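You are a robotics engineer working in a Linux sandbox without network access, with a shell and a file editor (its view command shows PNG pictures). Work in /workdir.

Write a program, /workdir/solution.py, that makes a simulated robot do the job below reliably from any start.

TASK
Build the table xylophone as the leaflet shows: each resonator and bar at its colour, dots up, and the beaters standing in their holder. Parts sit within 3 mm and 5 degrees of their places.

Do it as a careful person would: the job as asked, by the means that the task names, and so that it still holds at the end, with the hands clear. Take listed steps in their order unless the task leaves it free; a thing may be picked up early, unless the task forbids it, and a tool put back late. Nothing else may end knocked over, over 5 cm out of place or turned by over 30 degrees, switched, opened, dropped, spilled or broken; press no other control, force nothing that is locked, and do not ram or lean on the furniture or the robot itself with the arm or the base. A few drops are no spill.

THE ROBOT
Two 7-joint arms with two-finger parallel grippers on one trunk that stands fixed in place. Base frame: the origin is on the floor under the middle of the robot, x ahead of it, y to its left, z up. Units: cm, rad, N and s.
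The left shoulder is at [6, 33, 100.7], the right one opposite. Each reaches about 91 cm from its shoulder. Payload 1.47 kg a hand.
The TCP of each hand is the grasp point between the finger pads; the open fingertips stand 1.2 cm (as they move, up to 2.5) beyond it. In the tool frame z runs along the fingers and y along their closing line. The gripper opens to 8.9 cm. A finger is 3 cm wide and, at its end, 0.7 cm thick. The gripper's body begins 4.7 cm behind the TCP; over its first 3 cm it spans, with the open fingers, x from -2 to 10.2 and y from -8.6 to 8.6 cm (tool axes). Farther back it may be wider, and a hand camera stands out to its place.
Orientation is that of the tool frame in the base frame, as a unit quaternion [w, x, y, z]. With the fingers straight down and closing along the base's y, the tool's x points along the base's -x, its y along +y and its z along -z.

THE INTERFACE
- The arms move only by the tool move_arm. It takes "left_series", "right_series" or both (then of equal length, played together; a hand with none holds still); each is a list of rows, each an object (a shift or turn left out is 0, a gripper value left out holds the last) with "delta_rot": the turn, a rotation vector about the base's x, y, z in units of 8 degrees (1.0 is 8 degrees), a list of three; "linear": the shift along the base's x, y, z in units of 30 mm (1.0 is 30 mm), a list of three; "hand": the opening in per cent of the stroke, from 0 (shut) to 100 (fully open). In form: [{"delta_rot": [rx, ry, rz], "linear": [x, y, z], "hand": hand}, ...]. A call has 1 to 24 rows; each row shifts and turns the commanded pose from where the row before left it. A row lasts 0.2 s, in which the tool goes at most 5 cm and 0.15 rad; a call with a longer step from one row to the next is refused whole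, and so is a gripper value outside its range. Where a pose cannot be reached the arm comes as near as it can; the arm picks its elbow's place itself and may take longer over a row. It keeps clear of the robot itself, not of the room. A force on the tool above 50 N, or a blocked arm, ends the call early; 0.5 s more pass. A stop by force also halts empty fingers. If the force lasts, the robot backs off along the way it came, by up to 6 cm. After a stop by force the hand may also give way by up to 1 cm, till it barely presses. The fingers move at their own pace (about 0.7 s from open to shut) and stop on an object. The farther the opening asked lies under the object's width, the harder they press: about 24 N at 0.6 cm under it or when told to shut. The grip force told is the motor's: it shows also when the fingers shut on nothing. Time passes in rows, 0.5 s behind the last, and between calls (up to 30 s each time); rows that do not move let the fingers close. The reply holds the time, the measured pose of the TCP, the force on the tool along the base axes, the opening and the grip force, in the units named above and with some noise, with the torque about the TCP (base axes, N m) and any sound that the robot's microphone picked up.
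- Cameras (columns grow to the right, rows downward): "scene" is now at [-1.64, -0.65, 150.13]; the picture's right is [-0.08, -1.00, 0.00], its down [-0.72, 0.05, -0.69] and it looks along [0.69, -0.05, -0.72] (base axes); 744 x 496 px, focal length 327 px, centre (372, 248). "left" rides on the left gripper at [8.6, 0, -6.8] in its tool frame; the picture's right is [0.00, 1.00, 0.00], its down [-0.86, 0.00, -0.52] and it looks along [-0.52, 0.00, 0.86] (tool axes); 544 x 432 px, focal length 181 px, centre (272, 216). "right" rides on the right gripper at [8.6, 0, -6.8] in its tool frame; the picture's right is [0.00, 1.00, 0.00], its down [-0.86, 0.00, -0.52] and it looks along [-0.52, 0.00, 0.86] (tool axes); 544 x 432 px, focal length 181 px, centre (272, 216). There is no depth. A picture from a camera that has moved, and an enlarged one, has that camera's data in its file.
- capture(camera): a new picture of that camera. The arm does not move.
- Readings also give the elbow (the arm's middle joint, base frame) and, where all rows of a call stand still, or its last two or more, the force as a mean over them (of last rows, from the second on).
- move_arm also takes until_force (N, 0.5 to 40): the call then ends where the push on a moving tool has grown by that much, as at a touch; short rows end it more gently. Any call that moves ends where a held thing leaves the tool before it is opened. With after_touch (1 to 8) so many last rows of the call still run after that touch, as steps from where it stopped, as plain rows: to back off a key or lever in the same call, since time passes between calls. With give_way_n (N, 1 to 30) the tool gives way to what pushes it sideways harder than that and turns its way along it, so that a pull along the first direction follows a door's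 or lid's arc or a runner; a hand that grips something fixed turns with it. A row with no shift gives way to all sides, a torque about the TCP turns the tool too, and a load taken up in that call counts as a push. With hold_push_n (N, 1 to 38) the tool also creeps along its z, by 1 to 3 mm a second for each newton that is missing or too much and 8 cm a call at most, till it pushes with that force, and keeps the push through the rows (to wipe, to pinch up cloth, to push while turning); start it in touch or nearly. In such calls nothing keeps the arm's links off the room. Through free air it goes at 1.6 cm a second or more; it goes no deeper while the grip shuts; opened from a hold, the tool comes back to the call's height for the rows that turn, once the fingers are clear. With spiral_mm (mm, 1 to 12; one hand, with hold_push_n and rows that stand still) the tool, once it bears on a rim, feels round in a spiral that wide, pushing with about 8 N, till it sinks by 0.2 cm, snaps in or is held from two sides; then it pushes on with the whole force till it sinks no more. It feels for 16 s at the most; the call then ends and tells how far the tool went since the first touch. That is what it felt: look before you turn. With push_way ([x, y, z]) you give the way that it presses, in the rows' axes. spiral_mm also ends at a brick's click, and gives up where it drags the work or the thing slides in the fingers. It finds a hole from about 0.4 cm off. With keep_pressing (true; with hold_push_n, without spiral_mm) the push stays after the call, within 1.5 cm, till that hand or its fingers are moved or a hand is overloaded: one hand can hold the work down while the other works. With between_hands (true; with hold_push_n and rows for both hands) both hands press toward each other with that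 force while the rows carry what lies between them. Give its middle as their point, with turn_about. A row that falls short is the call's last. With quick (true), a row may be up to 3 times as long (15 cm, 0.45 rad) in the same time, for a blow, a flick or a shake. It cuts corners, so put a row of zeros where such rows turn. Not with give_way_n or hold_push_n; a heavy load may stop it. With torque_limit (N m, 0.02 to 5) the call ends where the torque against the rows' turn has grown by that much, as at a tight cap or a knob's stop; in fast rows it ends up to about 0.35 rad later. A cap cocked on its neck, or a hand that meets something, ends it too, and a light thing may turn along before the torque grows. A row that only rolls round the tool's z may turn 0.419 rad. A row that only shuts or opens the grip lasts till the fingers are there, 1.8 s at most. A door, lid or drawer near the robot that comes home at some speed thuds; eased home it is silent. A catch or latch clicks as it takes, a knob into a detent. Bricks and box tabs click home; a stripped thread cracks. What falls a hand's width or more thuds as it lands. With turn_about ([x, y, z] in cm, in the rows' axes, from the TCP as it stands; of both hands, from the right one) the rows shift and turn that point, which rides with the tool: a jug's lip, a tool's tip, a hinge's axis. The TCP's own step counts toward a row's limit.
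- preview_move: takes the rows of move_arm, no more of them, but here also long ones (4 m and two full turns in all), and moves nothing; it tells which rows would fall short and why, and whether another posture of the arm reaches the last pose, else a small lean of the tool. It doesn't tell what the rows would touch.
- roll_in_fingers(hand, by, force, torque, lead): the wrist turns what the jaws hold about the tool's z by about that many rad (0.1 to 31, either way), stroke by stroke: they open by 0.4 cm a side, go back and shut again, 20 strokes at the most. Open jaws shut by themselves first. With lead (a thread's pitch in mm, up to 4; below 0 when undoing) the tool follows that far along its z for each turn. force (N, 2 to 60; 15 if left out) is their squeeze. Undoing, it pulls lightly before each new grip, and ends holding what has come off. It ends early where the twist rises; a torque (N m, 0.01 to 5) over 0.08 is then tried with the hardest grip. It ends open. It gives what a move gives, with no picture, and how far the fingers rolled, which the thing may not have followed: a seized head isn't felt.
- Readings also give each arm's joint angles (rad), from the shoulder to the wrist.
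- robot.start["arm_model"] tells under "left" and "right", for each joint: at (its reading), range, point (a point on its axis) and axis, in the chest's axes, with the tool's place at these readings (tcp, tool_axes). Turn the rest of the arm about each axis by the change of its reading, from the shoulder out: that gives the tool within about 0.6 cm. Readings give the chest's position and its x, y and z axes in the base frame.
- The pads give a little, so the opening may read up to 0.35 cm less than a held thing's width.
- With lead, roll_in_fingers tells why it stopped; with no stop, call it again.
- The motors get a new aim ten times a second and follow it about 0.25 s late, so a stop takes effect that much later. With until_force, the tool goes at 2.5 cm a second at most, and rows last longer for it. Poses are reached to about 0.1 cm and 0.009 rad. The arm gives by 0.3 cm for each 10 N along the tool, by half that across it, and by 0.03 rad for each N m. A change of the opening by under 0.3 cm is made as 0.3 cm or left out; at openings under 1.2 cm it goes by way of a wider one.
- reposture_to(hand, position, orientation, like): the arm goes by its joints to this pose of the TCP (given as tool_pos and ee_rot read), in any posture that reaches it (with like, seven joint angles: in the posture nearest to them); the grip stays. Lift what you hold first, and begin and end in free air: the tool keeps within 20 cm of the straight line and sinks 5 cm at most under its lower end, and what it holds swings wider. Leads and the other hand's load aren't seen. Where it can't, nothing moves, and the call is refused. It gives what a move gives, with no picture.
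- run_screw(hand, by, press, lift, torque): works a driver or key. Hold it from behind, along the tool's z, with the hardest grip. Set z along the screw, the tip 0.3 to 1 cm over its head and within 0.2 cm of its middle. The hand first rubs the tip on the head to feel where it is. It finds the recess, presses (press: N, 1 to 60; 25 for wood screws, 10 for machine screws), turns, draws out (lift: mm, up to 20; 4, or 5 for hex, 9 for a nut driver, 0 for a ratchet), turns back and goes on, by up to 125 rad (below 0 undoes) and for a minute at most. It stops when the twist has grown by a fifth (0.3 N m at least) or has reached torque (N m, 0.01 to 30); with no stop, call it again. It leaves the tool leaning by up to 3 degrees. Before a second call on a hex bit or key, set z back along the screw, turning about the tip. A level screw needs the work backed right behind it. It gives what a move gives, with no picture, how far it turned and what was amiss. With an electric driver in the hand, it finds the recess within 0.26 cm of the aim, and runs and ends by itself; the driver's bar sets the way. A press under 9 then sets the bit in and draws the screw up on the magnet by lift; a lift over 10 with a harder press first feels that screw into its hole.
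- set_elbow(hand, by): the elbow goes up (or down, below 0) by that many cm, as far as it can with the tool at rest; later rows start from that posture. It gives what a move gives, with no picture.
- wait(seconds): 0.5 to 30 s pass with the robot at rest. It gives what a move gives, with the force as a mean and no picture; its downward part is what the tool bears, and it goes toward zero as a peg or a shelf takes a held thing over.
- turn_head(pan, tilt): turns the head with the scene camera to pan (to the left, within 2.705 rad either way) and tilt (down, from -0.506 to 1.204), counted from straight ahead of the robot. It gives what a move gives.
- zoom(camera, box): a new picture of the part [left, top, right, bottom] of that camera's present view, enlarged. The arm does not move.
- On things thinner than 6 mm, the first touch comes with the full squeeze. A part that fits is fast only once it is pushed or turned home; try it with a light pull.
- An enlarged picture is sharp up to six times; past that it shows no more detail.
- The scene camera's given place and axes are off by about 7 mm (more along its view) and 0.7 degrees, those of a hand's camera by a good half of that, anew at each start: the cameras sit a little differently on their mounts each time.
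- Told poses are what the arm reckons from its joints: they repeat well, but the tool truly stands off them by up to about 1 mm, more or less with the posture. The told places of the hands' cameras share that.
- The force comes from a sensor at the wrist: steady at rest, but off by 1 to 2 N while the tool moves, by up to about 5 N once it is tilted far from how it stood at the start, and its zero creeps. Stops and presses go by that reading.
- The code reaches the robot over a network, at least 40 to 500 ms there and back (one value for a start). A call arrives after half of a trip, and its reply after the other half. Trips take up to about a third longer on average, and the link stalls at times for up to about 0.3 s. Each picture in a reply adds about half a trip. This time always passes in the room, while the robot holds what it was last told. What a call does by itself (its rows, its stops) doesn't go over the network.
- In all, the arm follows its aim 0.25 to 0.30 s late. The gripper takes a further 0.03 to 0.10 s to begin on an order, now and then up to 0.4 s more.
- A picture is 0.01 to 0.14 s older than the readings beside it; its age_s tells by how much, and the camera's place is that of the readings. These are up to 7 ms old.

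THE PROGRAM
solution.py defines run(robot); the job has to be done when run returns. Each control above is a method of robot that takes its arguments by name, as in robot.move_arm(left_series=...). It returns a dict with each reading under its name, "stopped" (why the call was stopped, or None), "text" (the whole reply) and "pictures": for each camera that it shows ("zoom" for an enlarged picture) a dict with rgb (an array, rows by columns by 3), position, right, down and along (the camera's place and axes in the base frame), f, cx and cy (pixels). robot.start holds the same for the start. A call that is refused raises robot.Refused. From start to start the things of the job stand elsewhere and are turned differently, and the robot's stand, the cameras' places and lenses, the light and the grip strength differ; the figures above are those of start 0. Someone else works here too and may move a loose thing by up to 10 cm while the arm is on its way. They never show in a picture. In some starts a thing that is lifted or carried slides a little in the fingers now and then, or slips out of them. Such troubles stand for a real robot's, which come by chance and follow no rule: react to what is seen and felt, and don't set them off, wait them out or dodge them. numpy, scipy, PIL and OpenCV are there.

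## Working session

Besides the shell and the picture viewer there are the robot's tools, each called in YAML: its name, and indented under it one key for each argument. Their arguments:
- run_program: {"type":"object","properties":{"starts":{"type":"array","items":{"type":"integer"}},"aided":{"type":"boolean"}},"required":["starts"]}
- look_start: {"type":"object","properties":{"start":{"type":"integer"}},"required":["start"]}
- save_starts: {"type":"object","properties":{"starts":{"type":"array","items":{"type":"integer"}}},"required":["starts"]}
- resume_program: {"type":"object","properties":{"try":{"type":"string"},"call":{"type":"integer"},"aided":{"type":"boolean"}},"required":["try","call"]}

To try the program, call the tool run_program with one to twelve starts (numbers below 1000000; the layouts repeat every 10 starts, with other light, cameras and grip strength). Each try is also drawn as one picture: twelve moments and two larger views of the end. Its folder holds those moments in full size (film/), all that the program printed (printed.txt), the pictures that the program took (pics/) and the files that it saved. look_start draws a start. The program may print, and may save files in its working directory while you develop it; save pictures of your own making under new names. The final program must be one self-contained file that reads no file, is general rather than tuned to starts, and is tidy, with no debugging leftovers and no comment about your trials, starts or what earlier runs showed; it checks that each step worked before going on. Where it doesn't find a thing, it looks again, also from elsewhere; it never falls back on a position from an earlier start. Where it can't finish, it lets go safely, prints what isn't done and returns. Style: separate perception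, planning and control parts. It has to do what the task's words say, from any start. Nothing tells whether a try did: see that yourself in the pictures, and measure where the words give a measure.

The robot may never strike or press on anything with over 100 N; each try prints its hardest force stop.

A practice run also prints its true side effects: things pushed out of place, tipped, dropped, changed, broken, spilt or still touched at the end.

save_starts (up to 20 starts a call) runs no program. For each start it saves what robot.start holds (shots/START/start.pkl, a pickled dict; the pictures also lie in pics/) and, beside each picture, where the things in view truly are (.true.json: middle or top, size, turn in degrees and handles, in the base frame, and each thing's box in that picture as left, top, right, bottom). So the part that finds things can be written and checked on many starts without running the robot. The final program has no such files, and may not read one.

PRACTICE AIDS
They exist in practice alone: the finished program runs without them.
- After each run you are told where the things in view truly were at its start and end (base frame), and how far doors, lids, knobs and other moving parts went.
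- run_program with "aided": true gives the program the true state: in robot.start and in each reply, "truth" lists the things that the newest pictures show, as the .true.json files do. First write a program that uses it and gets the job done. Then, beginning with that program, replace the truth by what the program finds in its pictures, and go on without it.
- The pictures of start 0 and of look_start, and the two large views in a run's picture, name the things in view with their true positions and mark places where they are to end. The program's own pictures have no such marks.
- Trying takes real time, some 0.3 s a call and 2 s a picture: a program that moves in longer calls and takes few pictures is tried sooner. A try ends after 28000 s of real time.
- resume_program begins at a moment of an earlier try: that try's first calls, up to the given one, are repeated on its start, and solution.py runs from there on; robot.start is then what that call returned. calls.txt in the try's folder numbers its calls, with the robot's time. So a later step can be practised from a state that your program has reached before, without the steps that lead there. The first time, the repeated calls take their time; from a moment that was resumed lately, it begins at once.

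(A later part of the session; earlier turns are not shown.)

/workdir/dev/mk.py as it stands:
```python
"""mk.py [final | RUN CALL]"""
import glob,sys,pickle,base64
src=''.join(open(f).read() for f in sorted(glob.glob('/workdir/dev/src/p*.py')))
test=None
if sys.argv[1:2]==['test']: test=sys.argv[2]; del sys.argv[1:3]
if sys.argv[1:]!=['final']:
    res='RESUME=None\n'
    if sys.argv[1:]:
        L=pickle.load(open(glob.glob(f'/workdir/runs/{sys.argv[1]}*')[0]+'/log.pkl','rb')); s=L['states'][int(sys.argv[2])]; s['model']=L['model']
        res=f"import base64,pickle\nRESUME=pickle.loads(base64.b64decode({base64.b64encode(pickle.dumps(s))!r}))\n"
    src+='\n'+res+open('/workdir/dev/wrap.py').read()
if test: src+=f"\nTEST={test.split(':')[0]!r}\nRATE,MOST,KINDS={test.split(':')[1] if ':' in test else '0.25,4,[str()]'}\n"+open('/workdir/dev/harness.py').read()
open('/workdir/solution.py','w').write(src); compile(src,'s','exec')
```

View /workdir/dev/m.png

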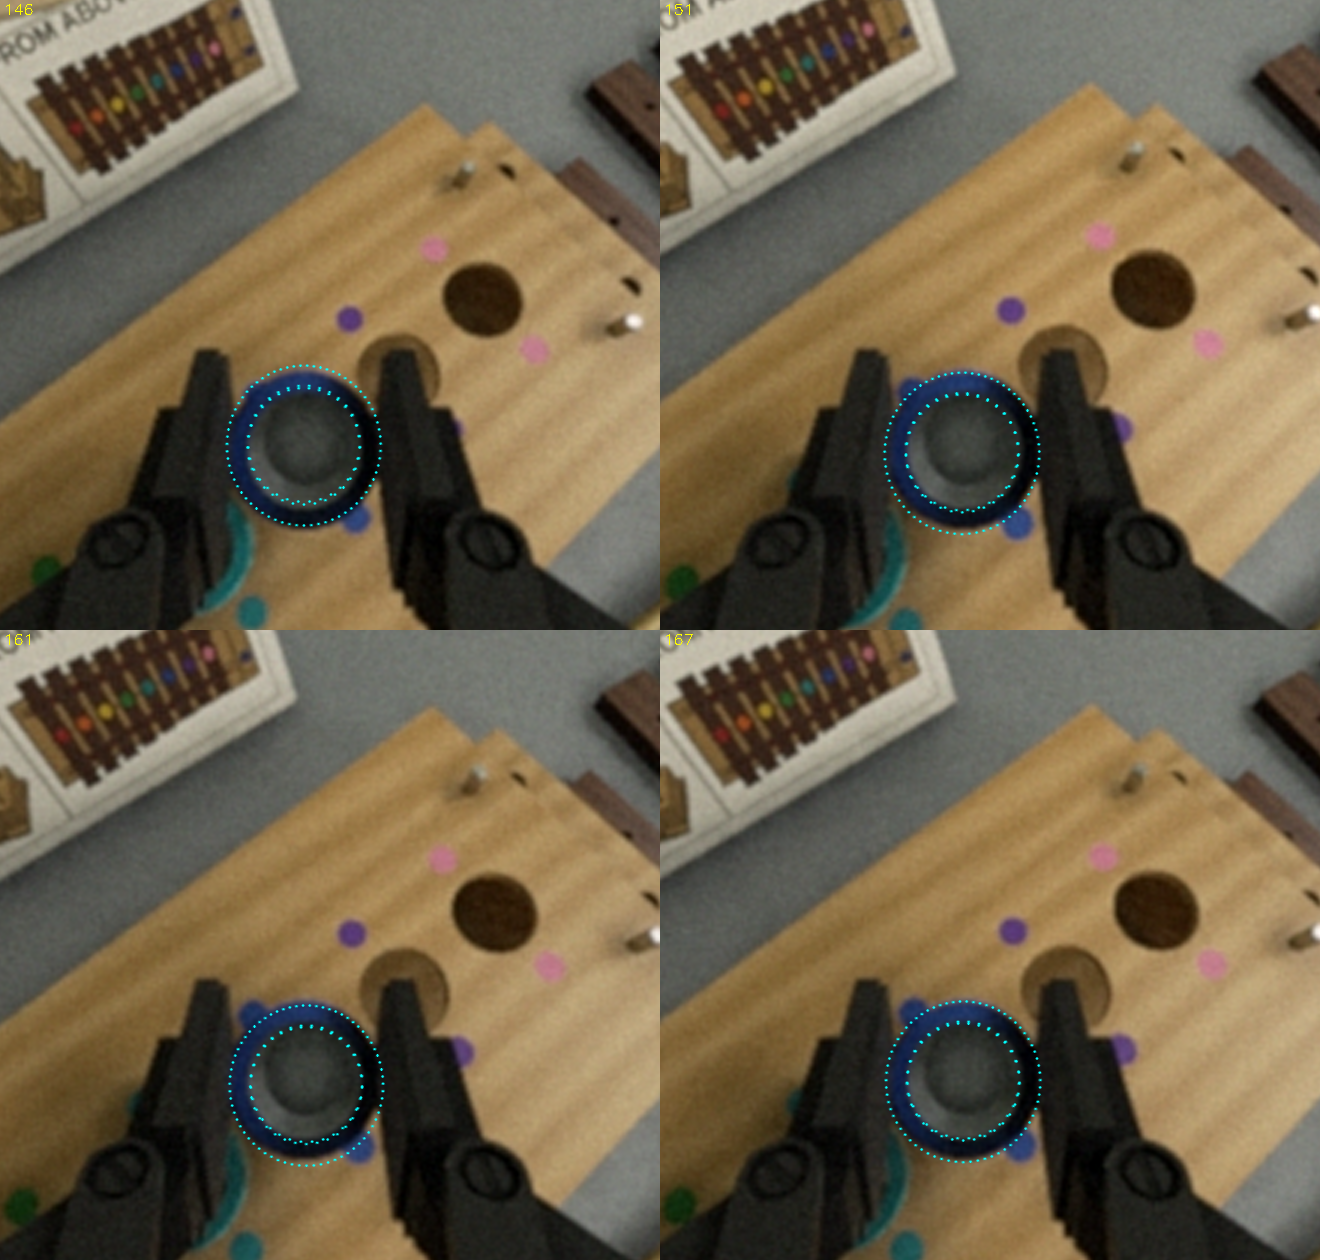

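run_program:
  starts: [170,171,172,173,174,175,176,177,178,179,163,165]

```text
start 170: the program ran to its end; ended at 878 s after 521 calls; force stops 0; side effects: none; picture: runs/049_start170/film.png
truly, at the start (base frame, cm): xylophone frame middle [81.9, 0.4, 79.4], turned -91.0 degrees; pin rail middle [53.0, -5.2, 76.0], turned -92.0 degrees; pin rail middle [60.4, 3.5, 76.0], turned -87.0 degrees; red resonator middle [58.8, -32.7, 78.1], turned 87.0 degrees; red dot bar middle [77.4, 26.3, 74.7], turned -92.0 degrees; orange resonator middle [55.8, 32.3, 77.6], turned 85.0 degrees; orange dot bar middle [73.3, -38.4, 74.7], turned -93.0 degrees; yellow resonator middle [56.7, -43.7, 77.2], turned 75.0 degrees; yellow dot bar middle [73.2, 39.3, 74.7], turned -90.0 degrees; green resonator middle [69.9, 52.3, 77.1], turned 105.0 degrees; green dot bar middle [73.6, -25.8, 74.7], turned -95.0 degrees; teal resonator middle [60.0, -24.1, 76.7], turned 120.0 degrees; teal dot bar middle [76.2, -46.1, 74.7], turned -104.0 degrees; blue resonator middle [60.6, 40.2, 76.4], turned 91.0 degrees; blue dot bar middle [72.4, 34.0, 74.7], turned -94.0 degrees; purple resonator middle [53.6, -32.7, 76.2], turned 93.0 degrees
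truly, at the end (base frame, cm): xylophone frame middle [81.9, 0.4, 79.4], turned -91.0 degrees; pin rail middle [77.2, 2.3, 85.4], turned -88.0 degrees; pin rail middle [86.7, 2.1, 85.4], turned -94.0 degrees; red resonator middle [82.3, 17.0, 80.7], turned 114.0 degrees; red dot bar middle [82.2, 17.0, 86.2], turned -91.0 degrees; orange resonator middle [82.2, 12.8, 81.2], turned 80.0 degrees; orange dot bar middle [82.1, 12.6, 86.2], turned -91.0 degrees; yellow dot bar middle [82.0, 8.4, 86.2], turned -91.0 degrees; green resonator middle [81.9, 4.2, 81.7], turned 56.0 degrees; green dot bar middle [82.0, 4.3, 86.2], turned -91.0 degrees; teal resonator middle [82.0, 0.2, 82.1], turned 147.0 degrees; teal dot bar middle [81.9, 0.1, 86.2], turned -91.0 degrees; blue resonator middle [81.8, -4.1, 82.4], turned 52.0 degrees; blue dot bar middle [81.9, -4.0, 86.2], turned -91.0 degrees; purple resonator middle [81.8, -8.3, 82.6], turned 116.0 degrees; purple dot bar middle [81.7, -8.3, 86.2], turned -91.0 degrees
The xylophone is built.

start 171: the program ran to its end; ended at 843 s after 510 calls; force stops 0; side effects: none; picture: runs/049_start171/film.png
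truly, at the start (base frame, cm): xylophone frame middle [82.3, 0.8, 79.4], turned -92.0 degrees; pin rail middle [54.9, 1.2, 76.0], turned -88.0 degrees; pin rail middle [59.8, -0.3, 76.0], turned -93.0 degrees; red resonator middle [59.1, -32.1, 78.1], turned 69.0 degrees; red dot bar middle [74.0, 26.7, 74.7], turned -91.0 degrees; orange resonator middle [55.2, 31.7, 77.6], turned 94.0 degrees; orange dot bar middle [74.2, -38.2, 74.7], turned -98.0 degrees; yellow resonator middle [53.8, -44.4, 77.2], turned 98.0 degrees; yellow dot bar middle [75.9, 38.4, 74.7], turned -96.0 degrees; green resonator middle [58.2, 46.2, 77.1], turned 126.0 degrees; green dot bar middle [79.3, -25.8, 74.7], turned -94.0 degrees; teal resonator middle [65.1, -26.8, 76.7], turned 73.0 degrees; teal dot bar middle [76.4, -49.0, 74.7], turned -63.0 degrees; blue resonator middle [62.1, 33.8, 76.4], turned 55.0 degrees; blue dot bar middle [76.1, 32.0, 74.7], turned -90.0 degrees; purple resonator middle [57.0, -38.5, 76.2], turned 109.0 degrees
truly, at the end (base frame, cm): xylophone frame middle [82.3, 0.8, 79.4], turned -92.0 degrees; pin rail middle [87.1, 2.5, 85.4], turned -95.0 degrees; pin rail middle [77.6, 2.9, 85.4], turned -89.0 degrees; red resonator middle [83.0, 17.3, 80.7], turned 90.0 degrees; red dot bar middle [82.9, 17.4, 86.2], turned -94.0 degrees; orange resonator middle [82.9, 13.0, 81.2], turned 97.0 degrees; orange dot bar middle [82.8, 13.3, 86.2], turned -93.0 degrees; yellow resonator middle [82.6, 8.9, 81.6], turned 139.0 degrees; yellow dot bar middle [82.6, 9.1, 86.2], turned -93.0 degrees; green resonator middle [82.4, 4.8, 81.7], turned 102.0 degrees; green dot bar middle [82.4, 4.9, 86.2], turned -93.0 degrees; teal resonator middle [82.3, 0.6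, 82.1], turned 98.0 degrees; teal dot bar middle [82.3, 0.7, 86.2], turned -93.0 degrees; blue resonator middle [82.1, -3.7, 82.4], turned 28.0 degrees; blue dot bar middle [82.1, -3.6, 86.2], turned -93.0 degrees; purple dot bar middle [81.9, -7.8, 86.2], turned -93.0 degrees
The xylophone is built.

start 172: the program ran to its end; ended at 878 s after 563 calls; force stops 0; side effects: none; picture: runs/049_start172/film.png
truly, at the start (base frame, cm): xylophone frame middle [77.9, 1.2, 79.4], turned -93.0 degrees; pin rail middle [51.8, -0.8, 76.0], turned -90.0 degrees; pin rail middle [60.6, 1.9, 76.0], turned -92.0 degrees; red resonator middle [57.0, -31.4, 78.1], turned 95.0 degrees; red dot bar middle [73.2, 27.0, 74.7], turned -91.0 degrees; orange resonator middle [54.1, 32.4, 77.6], turned 88.0 degrees; orange dot bar middle [74.2, -39.1, 74.7], turned -92.0 degrees; yellow resonator middle [55.2, -46.1, 77.2], turned 82.0 degrees; yellow dot bar middle [76.0, 38.5, 74.7], turned -86.0 degrees; green resonator middle [54.3, 46.0, 77.1], turned 54.0 degrees; green dot bar middle [75.8, -26.2, 74.7], turned -89.0 degrees; teal resonator middle [57.4, -19.9, 76.7], turned 94.0 degrees; teal dot bar middle [78.0, -49.0, 74.7], turned -121.0 degrees; blue resonator middle [60.9, 37.5, 76.4], turned 93.0 degrees; blue dot bar middle [76.7, 32.6, 74.7], turned -87.0 degrees; purple resonator middle [59.0, -38.6, 76.2], turned 76.0 degrees
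truly, at the end (base frame, cm): xylophone frame middle [77.9, 1.2, 79.4], turned -93.0 degrees; pin rail middle [82.7, 2.7, 85.4], turned -96.0 degrees; pin rail middle [73.3, 3.2, 85.4], turned -90.0 degrees; red resonator middle [78.8, 17.7, 80.7], turned 109.0 degrees; red dot bar middle [78.9, 17.7, 86.2], turned -93.0 degrees; orange resonator middle [78.6, 13.4, 81.2], turned 88.0 degrees; orange dot bar middle [78.5, 13.5, 86.2], turned -93.0 degrees; yellow resonator middle [78.4, 9.3, 81.6], turned 120.0 degrees; yellow dot bar middle [78.3, 9.3, 86.2], turned -93.0 degrees; green resonator middle [78.2, 5.0, 81.7], turned 3.0 degrees; green dot bar middle [78.1, 5.1, 86.2], turned -93.0 degrees; teal resonator middle [77.8, 1.0, 82.1], turned 111.0 degrees; teal dot bar middle [77.9, 0.9, 86.2], turned -93.0 degrees; blue resonator middle [77.7, -3.3, 82.4], turned 57.0 degrees; blue dot bar middle [77.6, -3.3, 86.2], turned -92.0 degrees; purple dot bar middle [77.3, -7.5, 86.2], turned -93.0 degrees
The xylophone is built.

start 173: the program ran to its end; ended at 846 s after 516 calls; force stops 0; side effects: none; picture: runs/049_start173/film.png
truly, at the start (base frame, cm): xylophone frame middle [78.9, -0.8, 79.4], turned -85.0 degrees; pin rail middle [56.2, 0.0, 76.0], turned -89.0 degrees; pin rail middle [60.4, 0.0, 76.0], turned -88.0 degrees; red resonator middle [57.8, -32.7, 78.1], turned 76.0 degrees; red dot bar middle [73.1, 26.6, 74.7], turned -94.0 degrees; orange resonator middle [67.0, 33.4, 77.6], turned 94.0 degrees; orange dot bar middle [77.6, -38.9, 74.7], turned -91.0 degrees; yellow resonator middle [60.1, -48.2, 77.2], turned 114.0 degrees; yellow dot bar middle [72.7, 38.3, 74.7], turned -90.0 degrees; green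 resonator middle [53.2, 36.8, 77.1], turned 102.0 degrees; green dot bar middle [75.0, -26.4, 74.7], turned -86.0 degrees; teal resonator middle [61.3, -26.3, 76.7], turned 101.0 degrees; teal dot bar middle [75.9, -45.0, 74.7], turned -96.0 degrees; blue resonator middle [57.7, 42.7, 76.4], turned 73.0 degrees; blue dot bar middle [83.5, 33.0, 74.7], turned -89.0 degrees; purple resonator middle [61.8, -39.7, 76.2], turned 61.0 degrees
truly, at the end (base frame, cm): xylophone frame middle [78.9, -0.8, 79.4], turned -85.0 degrees; pin rail middle [83.5, 1.4, 85.4], turned -88.0 degrees; pin rail middle [74.1, 0.6, 85.4], turned -82.0 degrees; red resonator middle [77.5, 15.6, 80.7], turned 101.0 degrees; red dot bar middle [77.5, 15.8, 86.2], turned -85.0 degrees; orange resonator middle [77.9, 11.4, 81.2], turned 72.0 degrees; orange dot bar middle [77.8, 11.6, 86.2], turned -85.0 degrees; yellow dot bar middle [78.3, 7.4, 86.2], turned -85.0 degrees; green resonator middle [78.6, 3.1, 81.7], turned 73.0 degrees; green dot bar middle [78.6, 3.2, 86.2], turned -85.0 degrees; teal resonator middle [79.0, -1.0, 82.1], turned 106.0 degrees; teal dot bar middle [79.0, -1.0, 86.2], turned -85.0 degrees; blue resonator middle [79.4, -5.2, 82.4], turned 38.0 degrees; blue dot bar middle [79.3, -5.3, 86.2], turned -86.0 degrees; purple resonator middle [79.7, -9.5, 82.6], turned 98.0 degrees; purple dot bar middle [79.7, -9.4, 86.2], turned -85.0 degrees
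The xylophone is built.

start 174: the program ran to its end; ended at 1002 s after 538 calls; force stops 0; side effects: none; picture: runs/049_start174/film.png
truly, at the start (base frame, cm): xylophone frame middle [83.5, 0.2, 79.4], turned -91.0 degrees; pin rail middle [54.2, -10.5, 76.0], turned -89.0 degrees; pin rail middle [60.0, 0.9, 76.0], turned -86.0 degrees; red resonator middle [57.8, -32.8, 78.1], turned 89.0 degrees; red dot bar middle [75.0, 25.9, 74.7], turned -92.0 degrees; orange resonator middle [52.7, 26.6, 77.6], turned 96.0 degrees; orange dot bar middle [73.2, -39.0, 74.7], turned -87.0 degrees; yellow resonator middle [53.4, -45.1, 77.2], turned 85.0 degrees; yellow dot bar middle [79.2, 39.1, 74.7], turned -90.0 degrees; green resonator middle [53.0, 41.0, 77.1], turned 95.0 degrees; green dot bar middle [73.2, -26.5, 74.7], turned -93.0 degrees; teal resonator middle [59.6, -22.0, 76.7], turned 102.0 degrees; teal dot bar middle [70.7, -47.4, 74.7], turned -75.0 degrees; blue resonator middle [60.4, 33.9, 76.4], turned 74.0 degrees; blue dot bar middle [73.1, 31.4, 74.7], turned -92.0 degrees; purple resonator middle [58.7, -42.3, 76.2], turned 83.0 degrees
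truly, at the end (base frame, cm): xylophone frame middle [83.5, 0.2, 79.4], turned -91.0 degrees; pin rail middle [88.2, 1.9, 85.4], turned -94.0 degrees; pin rail middle [78.8, 2.1, 85.4], turned -88.0 degrees; red resonator middle [83.8, 16.8, 80.7], turned 119.0 degrees; red dot bar middle [83.9, 16.8, 86.2], turned -91.0 degrees; orange resonator middle [83.7, 12.4, 81.2], turned 96.0 degrees; orange dot bar middle [83.7, 12.4, 86.2], turned -91.0 degrees; yellow dot bar middle [83.6, 8.2, 86.2], turned -91.0 degrees; green resonator middle [83.6, 4.2, 81.7], turned 54.0 degrees; green dot bar middle [83.5, 4.1, 86.2], turned -91.0 degrees; teal resonator middle [83.5, 0.0, 82.1], turned 105.0 degrees; teal dot bar middle [83.5, 0.0, 86.2], turned -91.0 degrees; blue resonator middle [83.3, -4.3, 82.4], turned 52.0 degrees; blue dot bar middle [83.3, -4.2, 86.2], turned -91.0 degrees; purple dot bar middle [83.3, -8.5, 86.2], turned -92.0 degrees; pink resonator middle [83.2, -12.8, 82.8], turned 76.0 degrees
Trying again: things aren't where they were.
The xylophone is built.

start 175: the program ran to its end; ended at 987 s after 525 calls; force stops 0; side effects: none; picture: runs/049_start175/film.png
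truly, at the start (base frame, cm): xylophone frame middle [77.4, -0.8, 79.4], turned -90.0 degrees; pin rail middle [55.1, -0.6, 76.0], turned -87.0 degrees; pin rail middle [61.6, 0.5, 76.0], turned -90.0 degrees; red resonator middle [53.3, -28.4, 78.1], turned 100.0 degrees; red dot bar middle [78.0, 26.3, 74.7], turned -94.0 degrees; orange resonator middle [62.2, 31.6, 77.6], turned 84.0 degrees; orange dot bar middle [77.4, -37.1, 74.7], turned -91.0 degrees; yellow resonator middle [58.5, -48.9, 77.2], turned 89.0 degrees; yellow dot bar middle [82.0, 38.3, 74.7], turned -97.0 degrees; green resonator middle [57.0, 49.1, 77.1], turned 63.0 degrees; green dot bar middle [74.4, -25.9, 74.7], turned -88.0 degrees; teal resonator middle [63.0, -32.6, 76.7], turned 114.0 degrees; teal dot bar middle [73.4, -47.0, 74.7], turned -102.0 degrees; blue resonator middle [53.0, 29.6, 76.4], turned 85.0 degrees; blue dot bar middle [77.4, 32.0, 74.7], turned -90.0 degrees; purple resonator middle [56.0, -38.2, 76.2], turned 90.0 degrees
truly, at the end (base frame, cm): xylophone frame middle [77.4, -0.8, 79.4], turned -90.0 degrees; pin rail middle [82.1, 1.1, 85.4], turned -92.0 degrees; pin rail middle [72.6, 1.0, 85.4], turned -86.0 degrees; red resonator middle [77.3, 15.8, 80.7], turned 127.0 degrees; red dot bar middle [77.1, 15.7, 86.2], turned -90.0 degrees; orange resonator middle [77.4, 11.6, 81.2], turned 60.0 degrees; orange dot bar middle [77.3, 11.5, 86.2], turned -90.0 degrees; yellow resonator middle [77.3, 7.3, 81.6], turned 134.0 degrees; yellow dot bar middle [77.2, 7.3, 86.2], turned -89.0 degrees; green resonator middle [77.4, 3.1, 81.7], turned 21.0 degrees; green dot bar middle [77.4, 3.1, 86.2], turned -90.0 degrees; teal resonator middle [77.4, -1.1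, 82.1], turned 146.0 degrees; teal dot bar middle [77.3, -1.0, 86.2], turned -89.0 degrees; blue resonator middle [77.5, -5.2, 82.4], turned 80.0 degrees; blue dot bar middle [77.4, -5.1, 86.2], turned -90.0 degrees; purple resonator middle [77.4, -9.5, 82.6], turned 122.0 degrees
The xylophone is built.

start 176: the program ran to its end; ended at 864 s after 517 calls; force stops 0; side effects: none; picture: runs/049_start176/film.png
truly, at the start (base frame, cm): xylophone frame middle [78.8, -0.6, 79.4], turned -88.0 degrees; pin rail middle [56.4, 2.7, 76.0], turned -89.0 degrees; pin rail middle [61.3, -0.1, 76.0], turned -91.0 degrees; red resonator middle [56.9, -31.1, 78.1], turned 91.0 degrees; red dot bar middle [75.8, 27.1, 74.7], turned -88.0 degrees; orange resonator middle [60.2, 31.4, 77.6], turned 93.0 degrees; orange dot bar middle [76.6, -38.6, 74.7], turned -90.0 degrees; yellow resonator middle [71.1, -53.0, 77.2], turned 75.0 degrees; yellow dot bar middle [75.8, 38.1, 74.7], turned -82.0 degrees; green resonator middle [58.8, 44.5, 77.1], turned 100.0 degrees; green dot bar middle [78.0, -26.4, 74.7], turned -93.0 degrees; teal resonator middle [56.2, -20.4, 76.7], turned 108.0 degrees; teal dot bar middle [77.8, -44.7, 74.7], turned -84.0 degrees; blue resonator middle [61.3, 39.1, 76.4], turned 85.0 degrees; blue dot bar middle [75.0, 32.1, 74.7], turned -90.0 degrees; purple resonator middle [65.1, -45.1, 76.2], turned 78.0 degrees
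truly, at the end (base frame, cm): xylophone frame middle [78.8, -0.6, 79.4], turned -88.0 degrees; pin rail middle [83.5, 1.4, 85.4], turned -91.0 degrees; pin rail middle [73.9, 1.2, 85.4], turned -85.0 degrees; red resonator middle [78.3, 16.0, 80.7], turned 121.0 degrees; red dot bar middle [78.3, 16.1, 86.2], turned -89.0 degrees; orange resonator middle [78.4, 11.7, 81.2], turned 88.0 degrees; orange dot bar middle [78.5, 11.9, 86.2], turned -88.0 degrees; yellow resonator middle [78.6, 7.6, 81.6], turned 126.0 degrees; yellow dot bar middle [78.6, 7.7, 86.2], turned -88.0 degrees; green resonator middle [78.8, 3.4, 81.7], turned 58.0 degrees; green dot bar middle [78.7, 3.5, 86.2], turned -88.0 degrees; teal resonator middle [78.9, -0.8, 82.1], turned 123.0 degrees; teal dot bar middle [78.7, -0.7, 86.2], turned -88.0 degrees; blue resonator middle [78.9, -5.0, 82.4], turned 54.0 degrees; blue dot bar middle [78.9, -4.9, 86.2], turned -88.0 degrees; purple resonator middle [79.0, -9.2, 82.6], turned 120.0 degrees
The xylophone is built.

start 177: the program ran to its end; ended at 896 s after 516 calls; force stops 0; side effects: none; picture: runs/049_start177/film.png
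truly, at the start (base frame, cm): xylophone frame middle [78.7, 1.0, 79.4], turned -90.0 degrees; pin rail middle [52.2, -3.0, 76.0], turned -89.0 degrees; pin rail middle [58.3, -0.3, 76.0], turned -94.0 degrees; red resonator middle [58.2, -32.8, 78.1], turned 84.0 degrees; red dot bar middle [74.6, 26.3, 74.7], turned -92.0 degrees; orange resonator middle [55.6, 33.0, 77.6], turned 81.0 degrees; orange dot bar middle [77.3, -38.5, 74.7], turned -96.0 degrees; yellow resonator middle [54.7, -44.7, 77.2], turned 96.0 degrees; yellow dot bar middle [71.6, 38.4, 74.7], turned -99.0 degrees; green resonator middle [57.0, 45.4, 77.1], turned 65.0 degrees; green dot bar middle [73.2, -25.8, 74.7], turned -87.0 degrees; teal resonator middle [60.6, -25.0, 76.7], turned 83.0 degrees; teal dot bar middle [74.3, -49.0, 74.7], turned -82.0 degrees; blue resonator middle [58.1, 39.0, 76.4], turned 115.0 degrees; blue dot bar middle [75.0, 32.1, 74.7], turned -90.0 degrees; purple resonator middle [64.1, -39.4, 76.2], turned 87.0 degrees
truly, at the end (base frame, cm): xylophone frame middle [78.7, 1.0, 79.4], turned -90.0 degrees; pin rail middle [83.4, 2.7, 85.4], turned -93.0 degrees; pin rail middle [74.0, 2.8, 85.4], turned -87.0 degrees; red resonator middle [78.7, 17.5, 80.7], turned 113.0 degrees; red dot bar middle [78.7, 17.6, 86.2], turned -91.0 degrees; orange resonator middle [78.8, 13.2, 81.2], turned 54.0 degrees; orange dot bar middle [78.7, 13.4, 86.2], turned -90.0 degrees; yellow resonator middle [78.6, 9.1, 81.6], turned 148.0 degrees; yellow dot bar middle [78.7, 9.2, 86.2], turned -90.0 degrees; green resonator middle [78.7, 4.9, 81.7], turned 53.0 degrees; green dot bar middle [78.8, 5.0, 86.2], turned -90.0 degrees; teal resonator middle [78.6, 0.7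, 82.1], turned 80.0 degrees; teal dot bar middle [78.7, 0.8, 86.2], turned -90.0 degrees; blue resonator middle [78.7, -3.5, 82.4], turned 80.0 degrees; blue dot bar middle [78.7, -3.4, 86.2], turned -90.0 degrees; purple dot bar middle [78.6, -7.6, 86.2], turned -90.0 degrees
The xylophone is built.

start 178: the program ran to its end; ended at 1056 s after 560 calls; force stops 0; side effects: none; picture: runs/049_start178/film.png
truly, at the start (base frame, cm): xylophone frame middle [78.0, -1.1, 79.4], turned -89.0 degrees; pin rail middle [54.9, 1.4, 76.0], turned -92.0 degrees; pin rail middle [60.0, -0.5, 76.0], turned -91.0 degrees; red resonator middle [56.2, -31.4, 78.1], turned 79.0 degrees; red dot bar middle [73.1, 27.0, 74.7], turned -92.0 degrees; orange resonator middle [61.4, 33.0, 77.6], turned 81.0 degrees; orange dot bar middle [72.9, -37.9, 74.7], turned -96.0 degrees; yellow resonator middle [66.5, -44.3, 77.2], turned 70.0 degrees; yellow dot bar middle [75.1, 38.3, 74.7], turned -89.0 degrees; green resonator middle [55.0, 45.6, 77.1], turned 92.0 degrees; green dot bar middle [70.7, -26.6, 74.7], turned -88.0 degrees; teal resonator middle [53.4, -23.9, 76.7], turned 82.0 degrees; teal dot bar middle [82.1, -48.4, 74.7], turned -92.0 degrees; blue resonator middle [53.4, 34.7, 76.4], turned 102.0 degrees; blue dot bar middle [75.0, 32.1, 74.7], turned -90.0 degrees; purple resonator middle [57.5, -43.2, 76.2], turned 113.0 degrees
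truly, at the end (base frame, cm): xylophone frame middle [78.0, -1.1, 79.4], turned -89.0 degrees; pin rail middle [82.6, 0.9, 85.4], turned -92.0 degrees; pin rail middle [73.1, 0.7, 85.4], turned -86.0 degrees; red resonator middle [77.7, 15.5, 80.7], turned 101.0 degrees; red dot bar middle [77.6, 15.5, 86.2], turned -89.0 degrees; orange resonator middle [77.7, 11.2, 81.2], turned 52.0 degrees; orange dot bar middle [77.6, 11.3, 86.2], turned -89.0 degrees; yellow resonator middle [77.8, 7.1, 81.6], turned 112.0 degrees; yellow dot bar middle [77.8, 7.2, 86.2], turned -89.0 degrees; green resonator middle [77.9, 2.9, 81.7], turned 53.0 degrees; green dot bar middle [77.9, 3.0, 86.2], turned -89.0 degrees; teal dot bar middle [78.0, -1.2, 86.2], turned -89.0 degrees; blue resonator middle [78.1, -5.6, 82.4], turned 70.0 degrees; blue dot bar middle [78.1, -5.5, 86.2], turned -89.0 degrees; purple resonator middle [78.2, -9.8, 82.6], turned 139.0 degrees; purple dot bar middle [78.1, -9.6, 86.2], turned -89.0 degrees
Trying again: the right arm didn't get through: stopped in row 5 (right hand): the held thing left the tool; the commanded pose is now the measured one.
Trying again: the right arm didn't get through: stopped in row 3 (right hand): the held thing left the tool; the commanded pose is now the measured one.
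The xylophone is built.

start 179: the program ran to its end; ended at 934 s after 552 calls; force stops 0; side effects: none; picture: runs/049_start179/film.png
truly, at the start (base frame, cm): xylophone frame middle [82.7, 0.5, 79.4], turned -80.0 degrees; pin rail middle [53.9, 0.5, 76.0], turned -83.0 degrees; pin rail middle [60.4, -3.9, 76.0], turned -91.0 degrees; red resonator middle [56.9, -31.4, 78.1], turned 105.0 degrees; red dot bar middle [75.0, 25.9, 74.7], turned -90.0 degrees; orange resonator middle [56.5, 33.0, 77.6], turned 82.0 degrees; orange dot bar middle [74.2, -38.6, 74.7], turned -85.0 degrees; yellow resonator middle [54.2, -44.8, 77.2], turned 79.0 degrees; yellow dot bar middle [76.0, 38.2, 74.7], turned -93.0 degrees; green resonator middle [63.0, 31.0, 77.1], turned 91.0 degrees; green dot bar middle [73.7, -26.1, 74.7], turned -84.0 degrees; teal resonator middle [54.5, -22.7, 76.7], turned 70.0 degrees; teal dot bar middle [73.6, -48.2, 74.7], turned -82.0 degrees; blue resonator middle [53.3, 39.3, 76.4], turned 93.0 degrees; blue dot bar middle [75.9, 32.0, 74.7], turned -86.0 degrees; purple resonator middle [53.5, -37.8, 76.2], turned 115.0 degrees
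truly, at the end (base frame, cm): xylophone frame middle [82.7, 0.5, 79.4], turned -80.0 degrees; pin rail middle [77.7, 1.5, 85.4], turned -77.0 degrees; pin rail middle [87.1, 3.0, 85.4], turned -83.0 degrees; red resonator middle [79.9, 16.8, 80.7], turned 126.0 degrees; red dot bar middle [79.9, 16.8, 86.2], turned -81.0 degrees; orange dot bar middle [80.6, 12.6, 86.2], turned -81.0 degrees; yellow resonator middle [81.2, 8.5, 81.6], turned 121.0 degrees; yellow dot bar middle [81.3, 8.4, 86.2], turned -81.0 degrees; green resonator middle [82.0, 4.3, 81.7], turned 67.0 degrees; green dot bar middle [82.2, 4.3, 86.2], turned -81.0 degrees; teal resonator middle [82.7, 0.1, 82.1], turned 68.0 degrees; teal dot bar middle [82.7, 0.3, 86.2], turned -81.0 degrees; blue resonator middle [83.5, -4.0, 82.4], turned 67.0 degrees; blue dot bar middle [83.5, -3.8, 86.2], turned -81.0 degrees; purple resonator middle [84.2, -8.1, 82.6], turned 148.0 degrees; purple dot bar middle [84.1, -8.0, 86.2], turned -81.0 degrees
Trying again: the left arm didn't get through: stopped in row 4 (left hand): the held thing left the tool; the commanded pose is now the measured one.
The xylophone is built.

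start 163: the program ran to its end; ended at 1106 s after 638 calls; force stops 0; side effects: none; picture: runs/049_start163/film.png
truly, at the start (base frame, cm): xylophone frame middle [78.9, -0.8, 79.4], turned -85.0 degrees; pin rail middle [56.2, 0.0, 76.0], turned -89.0 degrees; pin rail middle [60.4, 0.0, 76.0], turned -88.0 degrees; red resonator middle [57.8, -32.7, 78.1], turned 76.0 degrees; red dot bar middle [73.1, 26.6, 74.7], turned -94.0 degrees; orange resonator middle [67.0, 33.4, 77.6], turned 94.0 degrees; orange dot bar middle [77.6, -38.9, 74.7], turned -91.0 degrees; yellow resonator middle [60.1, -48.2, 77.2], turned 114.0 degrees; yellow dot bar middle [72.7, 38.3, 74.7], turned -90.0 degrees; green resonator middle [53.2, 36.8, 77.1], turned 102.0 degrees; green dot bar middle [75.0, -26.4, 74.7], turned -86.0 degrees; teal resonator middle [61.3, -26.3, 76.7], turned 101.0 degrees; teal dot bar middle [75.9, -45.0, 74.7], turned -96.0 degrees; blue resonator middle [57.7, 42.7, 76.4], turned 73.0 degrees; blue dot bar middle [83.5, 33.0, 74.7], turned -89.0 degrees; purple resonator middle [61.8, -39.7, 76.2], turned 61.0 degrees
truly, at the end (base frame, cm): xylophone frame middle [78.9, -0.8, 79.4], turned -85.0 degrees; pin rail middle [83.5, 1.4, 85.4], turned -88.0 degrees; pin rail middle [74.0, 0.6, 85.4], turned -82.0 degrees; red resonator middle [77.6, 15.6, 80.7], turned 101.0 degrees; red dot bar middle [77.5, 15.6, 86.2], turned -85.0 degrees; orange resonator middle [77.9, 11.4, 81.2], turned 70.0 degrees; orange dot bar middle [78.0, 11.5, 86.2], turned -85.0 degrees; yellow dot bar middle [78.2, 7.4, 86.2], turned -84.0 degrees; green resonator middle [78.6, 3.0, 81.7], turned 64.0 degrees; green dot bar middle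 [78.6, 3.2, 86.2], turned -85.0 degrees; teal resonator middle [79.0, -1.0, 82.1], turned 103.0 degrees; teal dot bar middle [78.9, -1.0, 86.2], turned -85.0 degrees; blue resonator middle [79.4, -5.3, 82.4], turned 35.0 degrees; blue dot bar middle [79.3, -5.1, 86.2], turned -85.0 degrees; purple resonator middle [79.8, -9.5, 82.6], turned 95.0 degrees; purple dot bar middle [79.6, -9.5, 86.2], turned -84.0 degrees
Trying again: the left arm didn't get through: stopped in row 3 (left hand): the held thing left the tool; the commanded pose is now the measured one.
Trying again: the left arm didn't get through: stopped in row 4 (left hand): the held thing left the tool; the commanded pose is now the measured one.
Trying again: the left arm didn't get through: stopped in row 5 (left hand): the held thing left the tool; the commanded pose is now the measured one.
Trying again: the right arm didn't get through: stopped in row 6 (right hand): the held thing left the tool; the commanded pose is now the measured one.
Trying again: the left arm didn't get through: stopped in row 4 (left hand): the held thing left the tool; the commanded pose is now the measured one.
The xylophone is built.

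start 165: the program ran to its end; ended at 1203 s after 644 calls; force stops 0; side effects: none; picture: runs/049_start165/film.png
truly, at the start (base frame, cm): xylophone frame middle [77.4, -0.8, 79.4], turned -90.0 degrees; pin rail middle [55.1, -0.6, 76.0], turned -87.0 degrees; pin rail middle [61.6, 0.5, 76.0], turned -90.0 degrees; red resonator middle [53.3, -28.4, 78.1], turned 100.0 degrees; red dot bar middle [78.0, 26.3, 74.7], turned -94.0 degrees; orange resonator middle [62.2, 31.6, 77.6], turned 84.0 degrees; orange dot bar middle [77.4, -37.1, 74.7], turned -91.0 degrees; yellow resonator middle [58.5, -48.9, 77.2], turned 89.0 degrees; yellow dot bar middle [82.0, 38.3, 74.7], turned -97.0 degrees; green resonator middle [57.0, 49.1, 77.1], turned 63.0 degrees; green dot bar middle [74.4, -25.9, 74.7], turned -88.0 degrees; teal resonator middle [63.0, -32.6, 76.7], turned 114.0 degrees; teal dot bar middle [73.4, -47.0, 74.7], turned -102.0 degrees; blue resonator middle [53.0, 29.6, 76.4], turned 85.0 degrees; blue dot bar middle [77.4, 32.0, 74.7], turned -90.0 degrees; purple resonator middle [56.0, -38.2, 76.2], turned 90.0 degrees
truly, at the end (base frame, cm): xylophone frame middle [77.4, -0.8, 79.4], turned -90.0 degrees; pin rail middle [82.1, 1.1, 85.4], turned -93.0 degrees; pin rail middle [72.6, 1.1, 85.4], turned -87.0 degrees; red resonator middle [77.3, 15.8, 80.7], turned 124.0 degrees; red dot bar middle [77.2, 15.8, 86.2], turned -90.0 degrees; orange resonator middle [77.3, 11.5, 81.2], turned 76.0 degrees; orange dot bar middle [77.2, 11.6, 86.2], turned -90.0 degrees; yellow resonator middle [77.3, 7.3, 81.6], turned 119.0 degrees; yellow dot bar middle [77.3, 7.4, 86.2], turned -90.0 degrees; green resonator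 middle [77.3, 3.1, 81.7], turned 14.0 degrees; green dot bar middle [77.3, 3.2, 86.2], turned -90.0 degrees; teal resonator middle [77.4, -1.1, 82.1], turned -93.0 degrees; teal dot bar middle [77.3, -0.9, 86.2], turned -90.0 degrees; blue resonator middle [77.4, -5.3, 82.4], turned 67.0 degrees; blue dot bar middle [77.3, -5.1, 86.2], turned -90.0 degrees; purple resonator middle [77.4, -9.5, 82.6], turned 132.0 degrees
Trying again: the right arm didn't get through: stopped in row 12 (right hand): the held thing left the tool; the commanded pose is now the measured one.
Trying again: the right arm didn't get through: stopped in row 5 (right hand): the held thing left the tool; the commanded pose is now the measured one.
Trying again: the right arm didn't get through: stopped in row 3 (right hand): the held thing left the tool; the commanded pose is now the measured one.
The xylophone is built.
```

```bash
cd /workdir/dev; python3 sm.py 049 | tail -60; python3 mk.py final; wc /workdir/solution.py; awk 'length>120' /workdir/solution.py | head
```

```text
--- 049_start163
27:redR< SLIP@36 z85.81 | 158:blueR< SLIP@169 z91.65 | 290:bt1<S | 310:bt2>S | 331:redB< SLIP@343 z92.66 | 367:redB< slid[-0.01 0.02 -0.29 0.01 0.15 -0.16] | 386:orangeB> SLIP@398 z92.69 | 515:purpleB< SLIP@526 z91.13 | 607:bt2> 638 The xylophone is built.
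--- 049_start165
118:tealR> SLIP@130 z93.52 | 173:purpleR> slid[ 0.15 0.15 -0.01 0.01 -0.02 0. ] | 194:pinkR> SLIP@205 z92.22 | 238:tealR>S x1 | 299:rail2> x2 | 334:bt1>S | 353:bt2<S | 393:orangeB> SLIP@404 z79.18 | 418:orangeB>S x1 | 613:bt2> 644 The xylophone is built.
--- 049_start170
92:greenR< x1 | 252:bt1<S | 273:bt2>S | 490:bt2> 521 The xylophone is built.
--- 049_start171
197:rail1< slid[ 0.02 -0.02 -0.24 -0.04 -0.1 0.1 ] | 238:bt1<S | 258:bt2>S | 407:purpleB< slid[ 0.01 0.04 -0.31 -0. 2.31 0.21] | 454:bt1> slid[-0.03 -0.2 0. -0.05 0.46 0. ] | 479:bt2> 510 The xylophone is built.
--- 049_start172
70:yellowR> x1 | 166:purpleR> slid[ 0.22 0.03 0.01 0. -0. -0. ] | 233:rail2< x1 slid[ 0.35 -0.03 -0.69 0.05 -5.27 -0.13] | 256:bt1>S | 276:bt2<S | 297:redB< x5 slid[ 0.12 -0.01 -0.13 -0.02 5.95 -0.12] slid[ 0.06 0.02 -0.01 -0.03 5.57 -0.18] slid[ 0.13 0. -0.15 -0. 4.2 -0.03] slid[-0.05 0.02 0.16 -0. 2.58 0.02] | 532:bt2> 563 The xylophone is built.
--- 049_start173
195:rail1< slid[ 0.26 0.06 -0.74 0.04 -2.37 0.1 ] | 238:bt1<S | 258:bt2>S | 459:bt1> slid[-0.01 -0.19 -0.06 -0.18 -0.16 -0. ] | 485:bt2> 516 The xylophone is built.
--- 049_start174
92:greenR< 97 things aren't where they were. | 257:bt1>S | 276:bt2<S | 356:orangeB>S x1 | 507:bt2> 538 The xylophone is built.
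--- 049_start175
48:orangeR< x1 | 232:rail2> slid[ 0.29 0.06 -0.85 0.02 -4.2 -0.12] | 253:bt1<S | 273:bt2>S | 293:redB< slid[ 0.17 0.03 -0.13 0.01 0.09 -0.1 ] | 494:bt2> 525 The xylophone is built.
--- 049_start176
243:bt1<S | 263:bt2>S | 485:bt2> 517 The xylophone is built.
--- 049_start177
215:rail2< slid[ 0.19 -0.03 0.14 0.1 -0.56 -0.03] | 235:bt1<S | 254:bt2>S | 476:bt2> x1 516 The xylophone is built.
--- 049_start178
90:greenR< slid[-0.05 0.05 -0.66 0.01 -2.07 0. ] | 196:rail1< slid[ 0.02 -0.01 -0.2 -0.06 -0.73 0.06] | 241:bt1>S | 260:bt2<S | 431:pinkB> SLIP@443 z91.28 | 457:pinkB> SLIP@467 z79.26 | 528:bt2< 560 The xylophone is built.
--- 049_start179
71:yellowR> slid[-0.23 0.02 -0.05 0. -0.28 0. ] | 249:bt1>S | 268:bt2<S | 288:redB< slid[ 0.04 -0.02 -0.36 -0.02 0.38 -0.06] | 329:yellowB< SLIP@341 z91.79 | 444:purpleB< slid[-0. 0.01 -0.09 -0. 2.73 -0.13] | 493:bt1> slid[-0.02 0.26 0. 0.18 0.23 -0. ] | 518:bt2> slid[-0. 0.24 0. 0.12 -0.1 0. ] 552 The xylophone is built.
  2230  13253 110965 /workdir/solution.py
```

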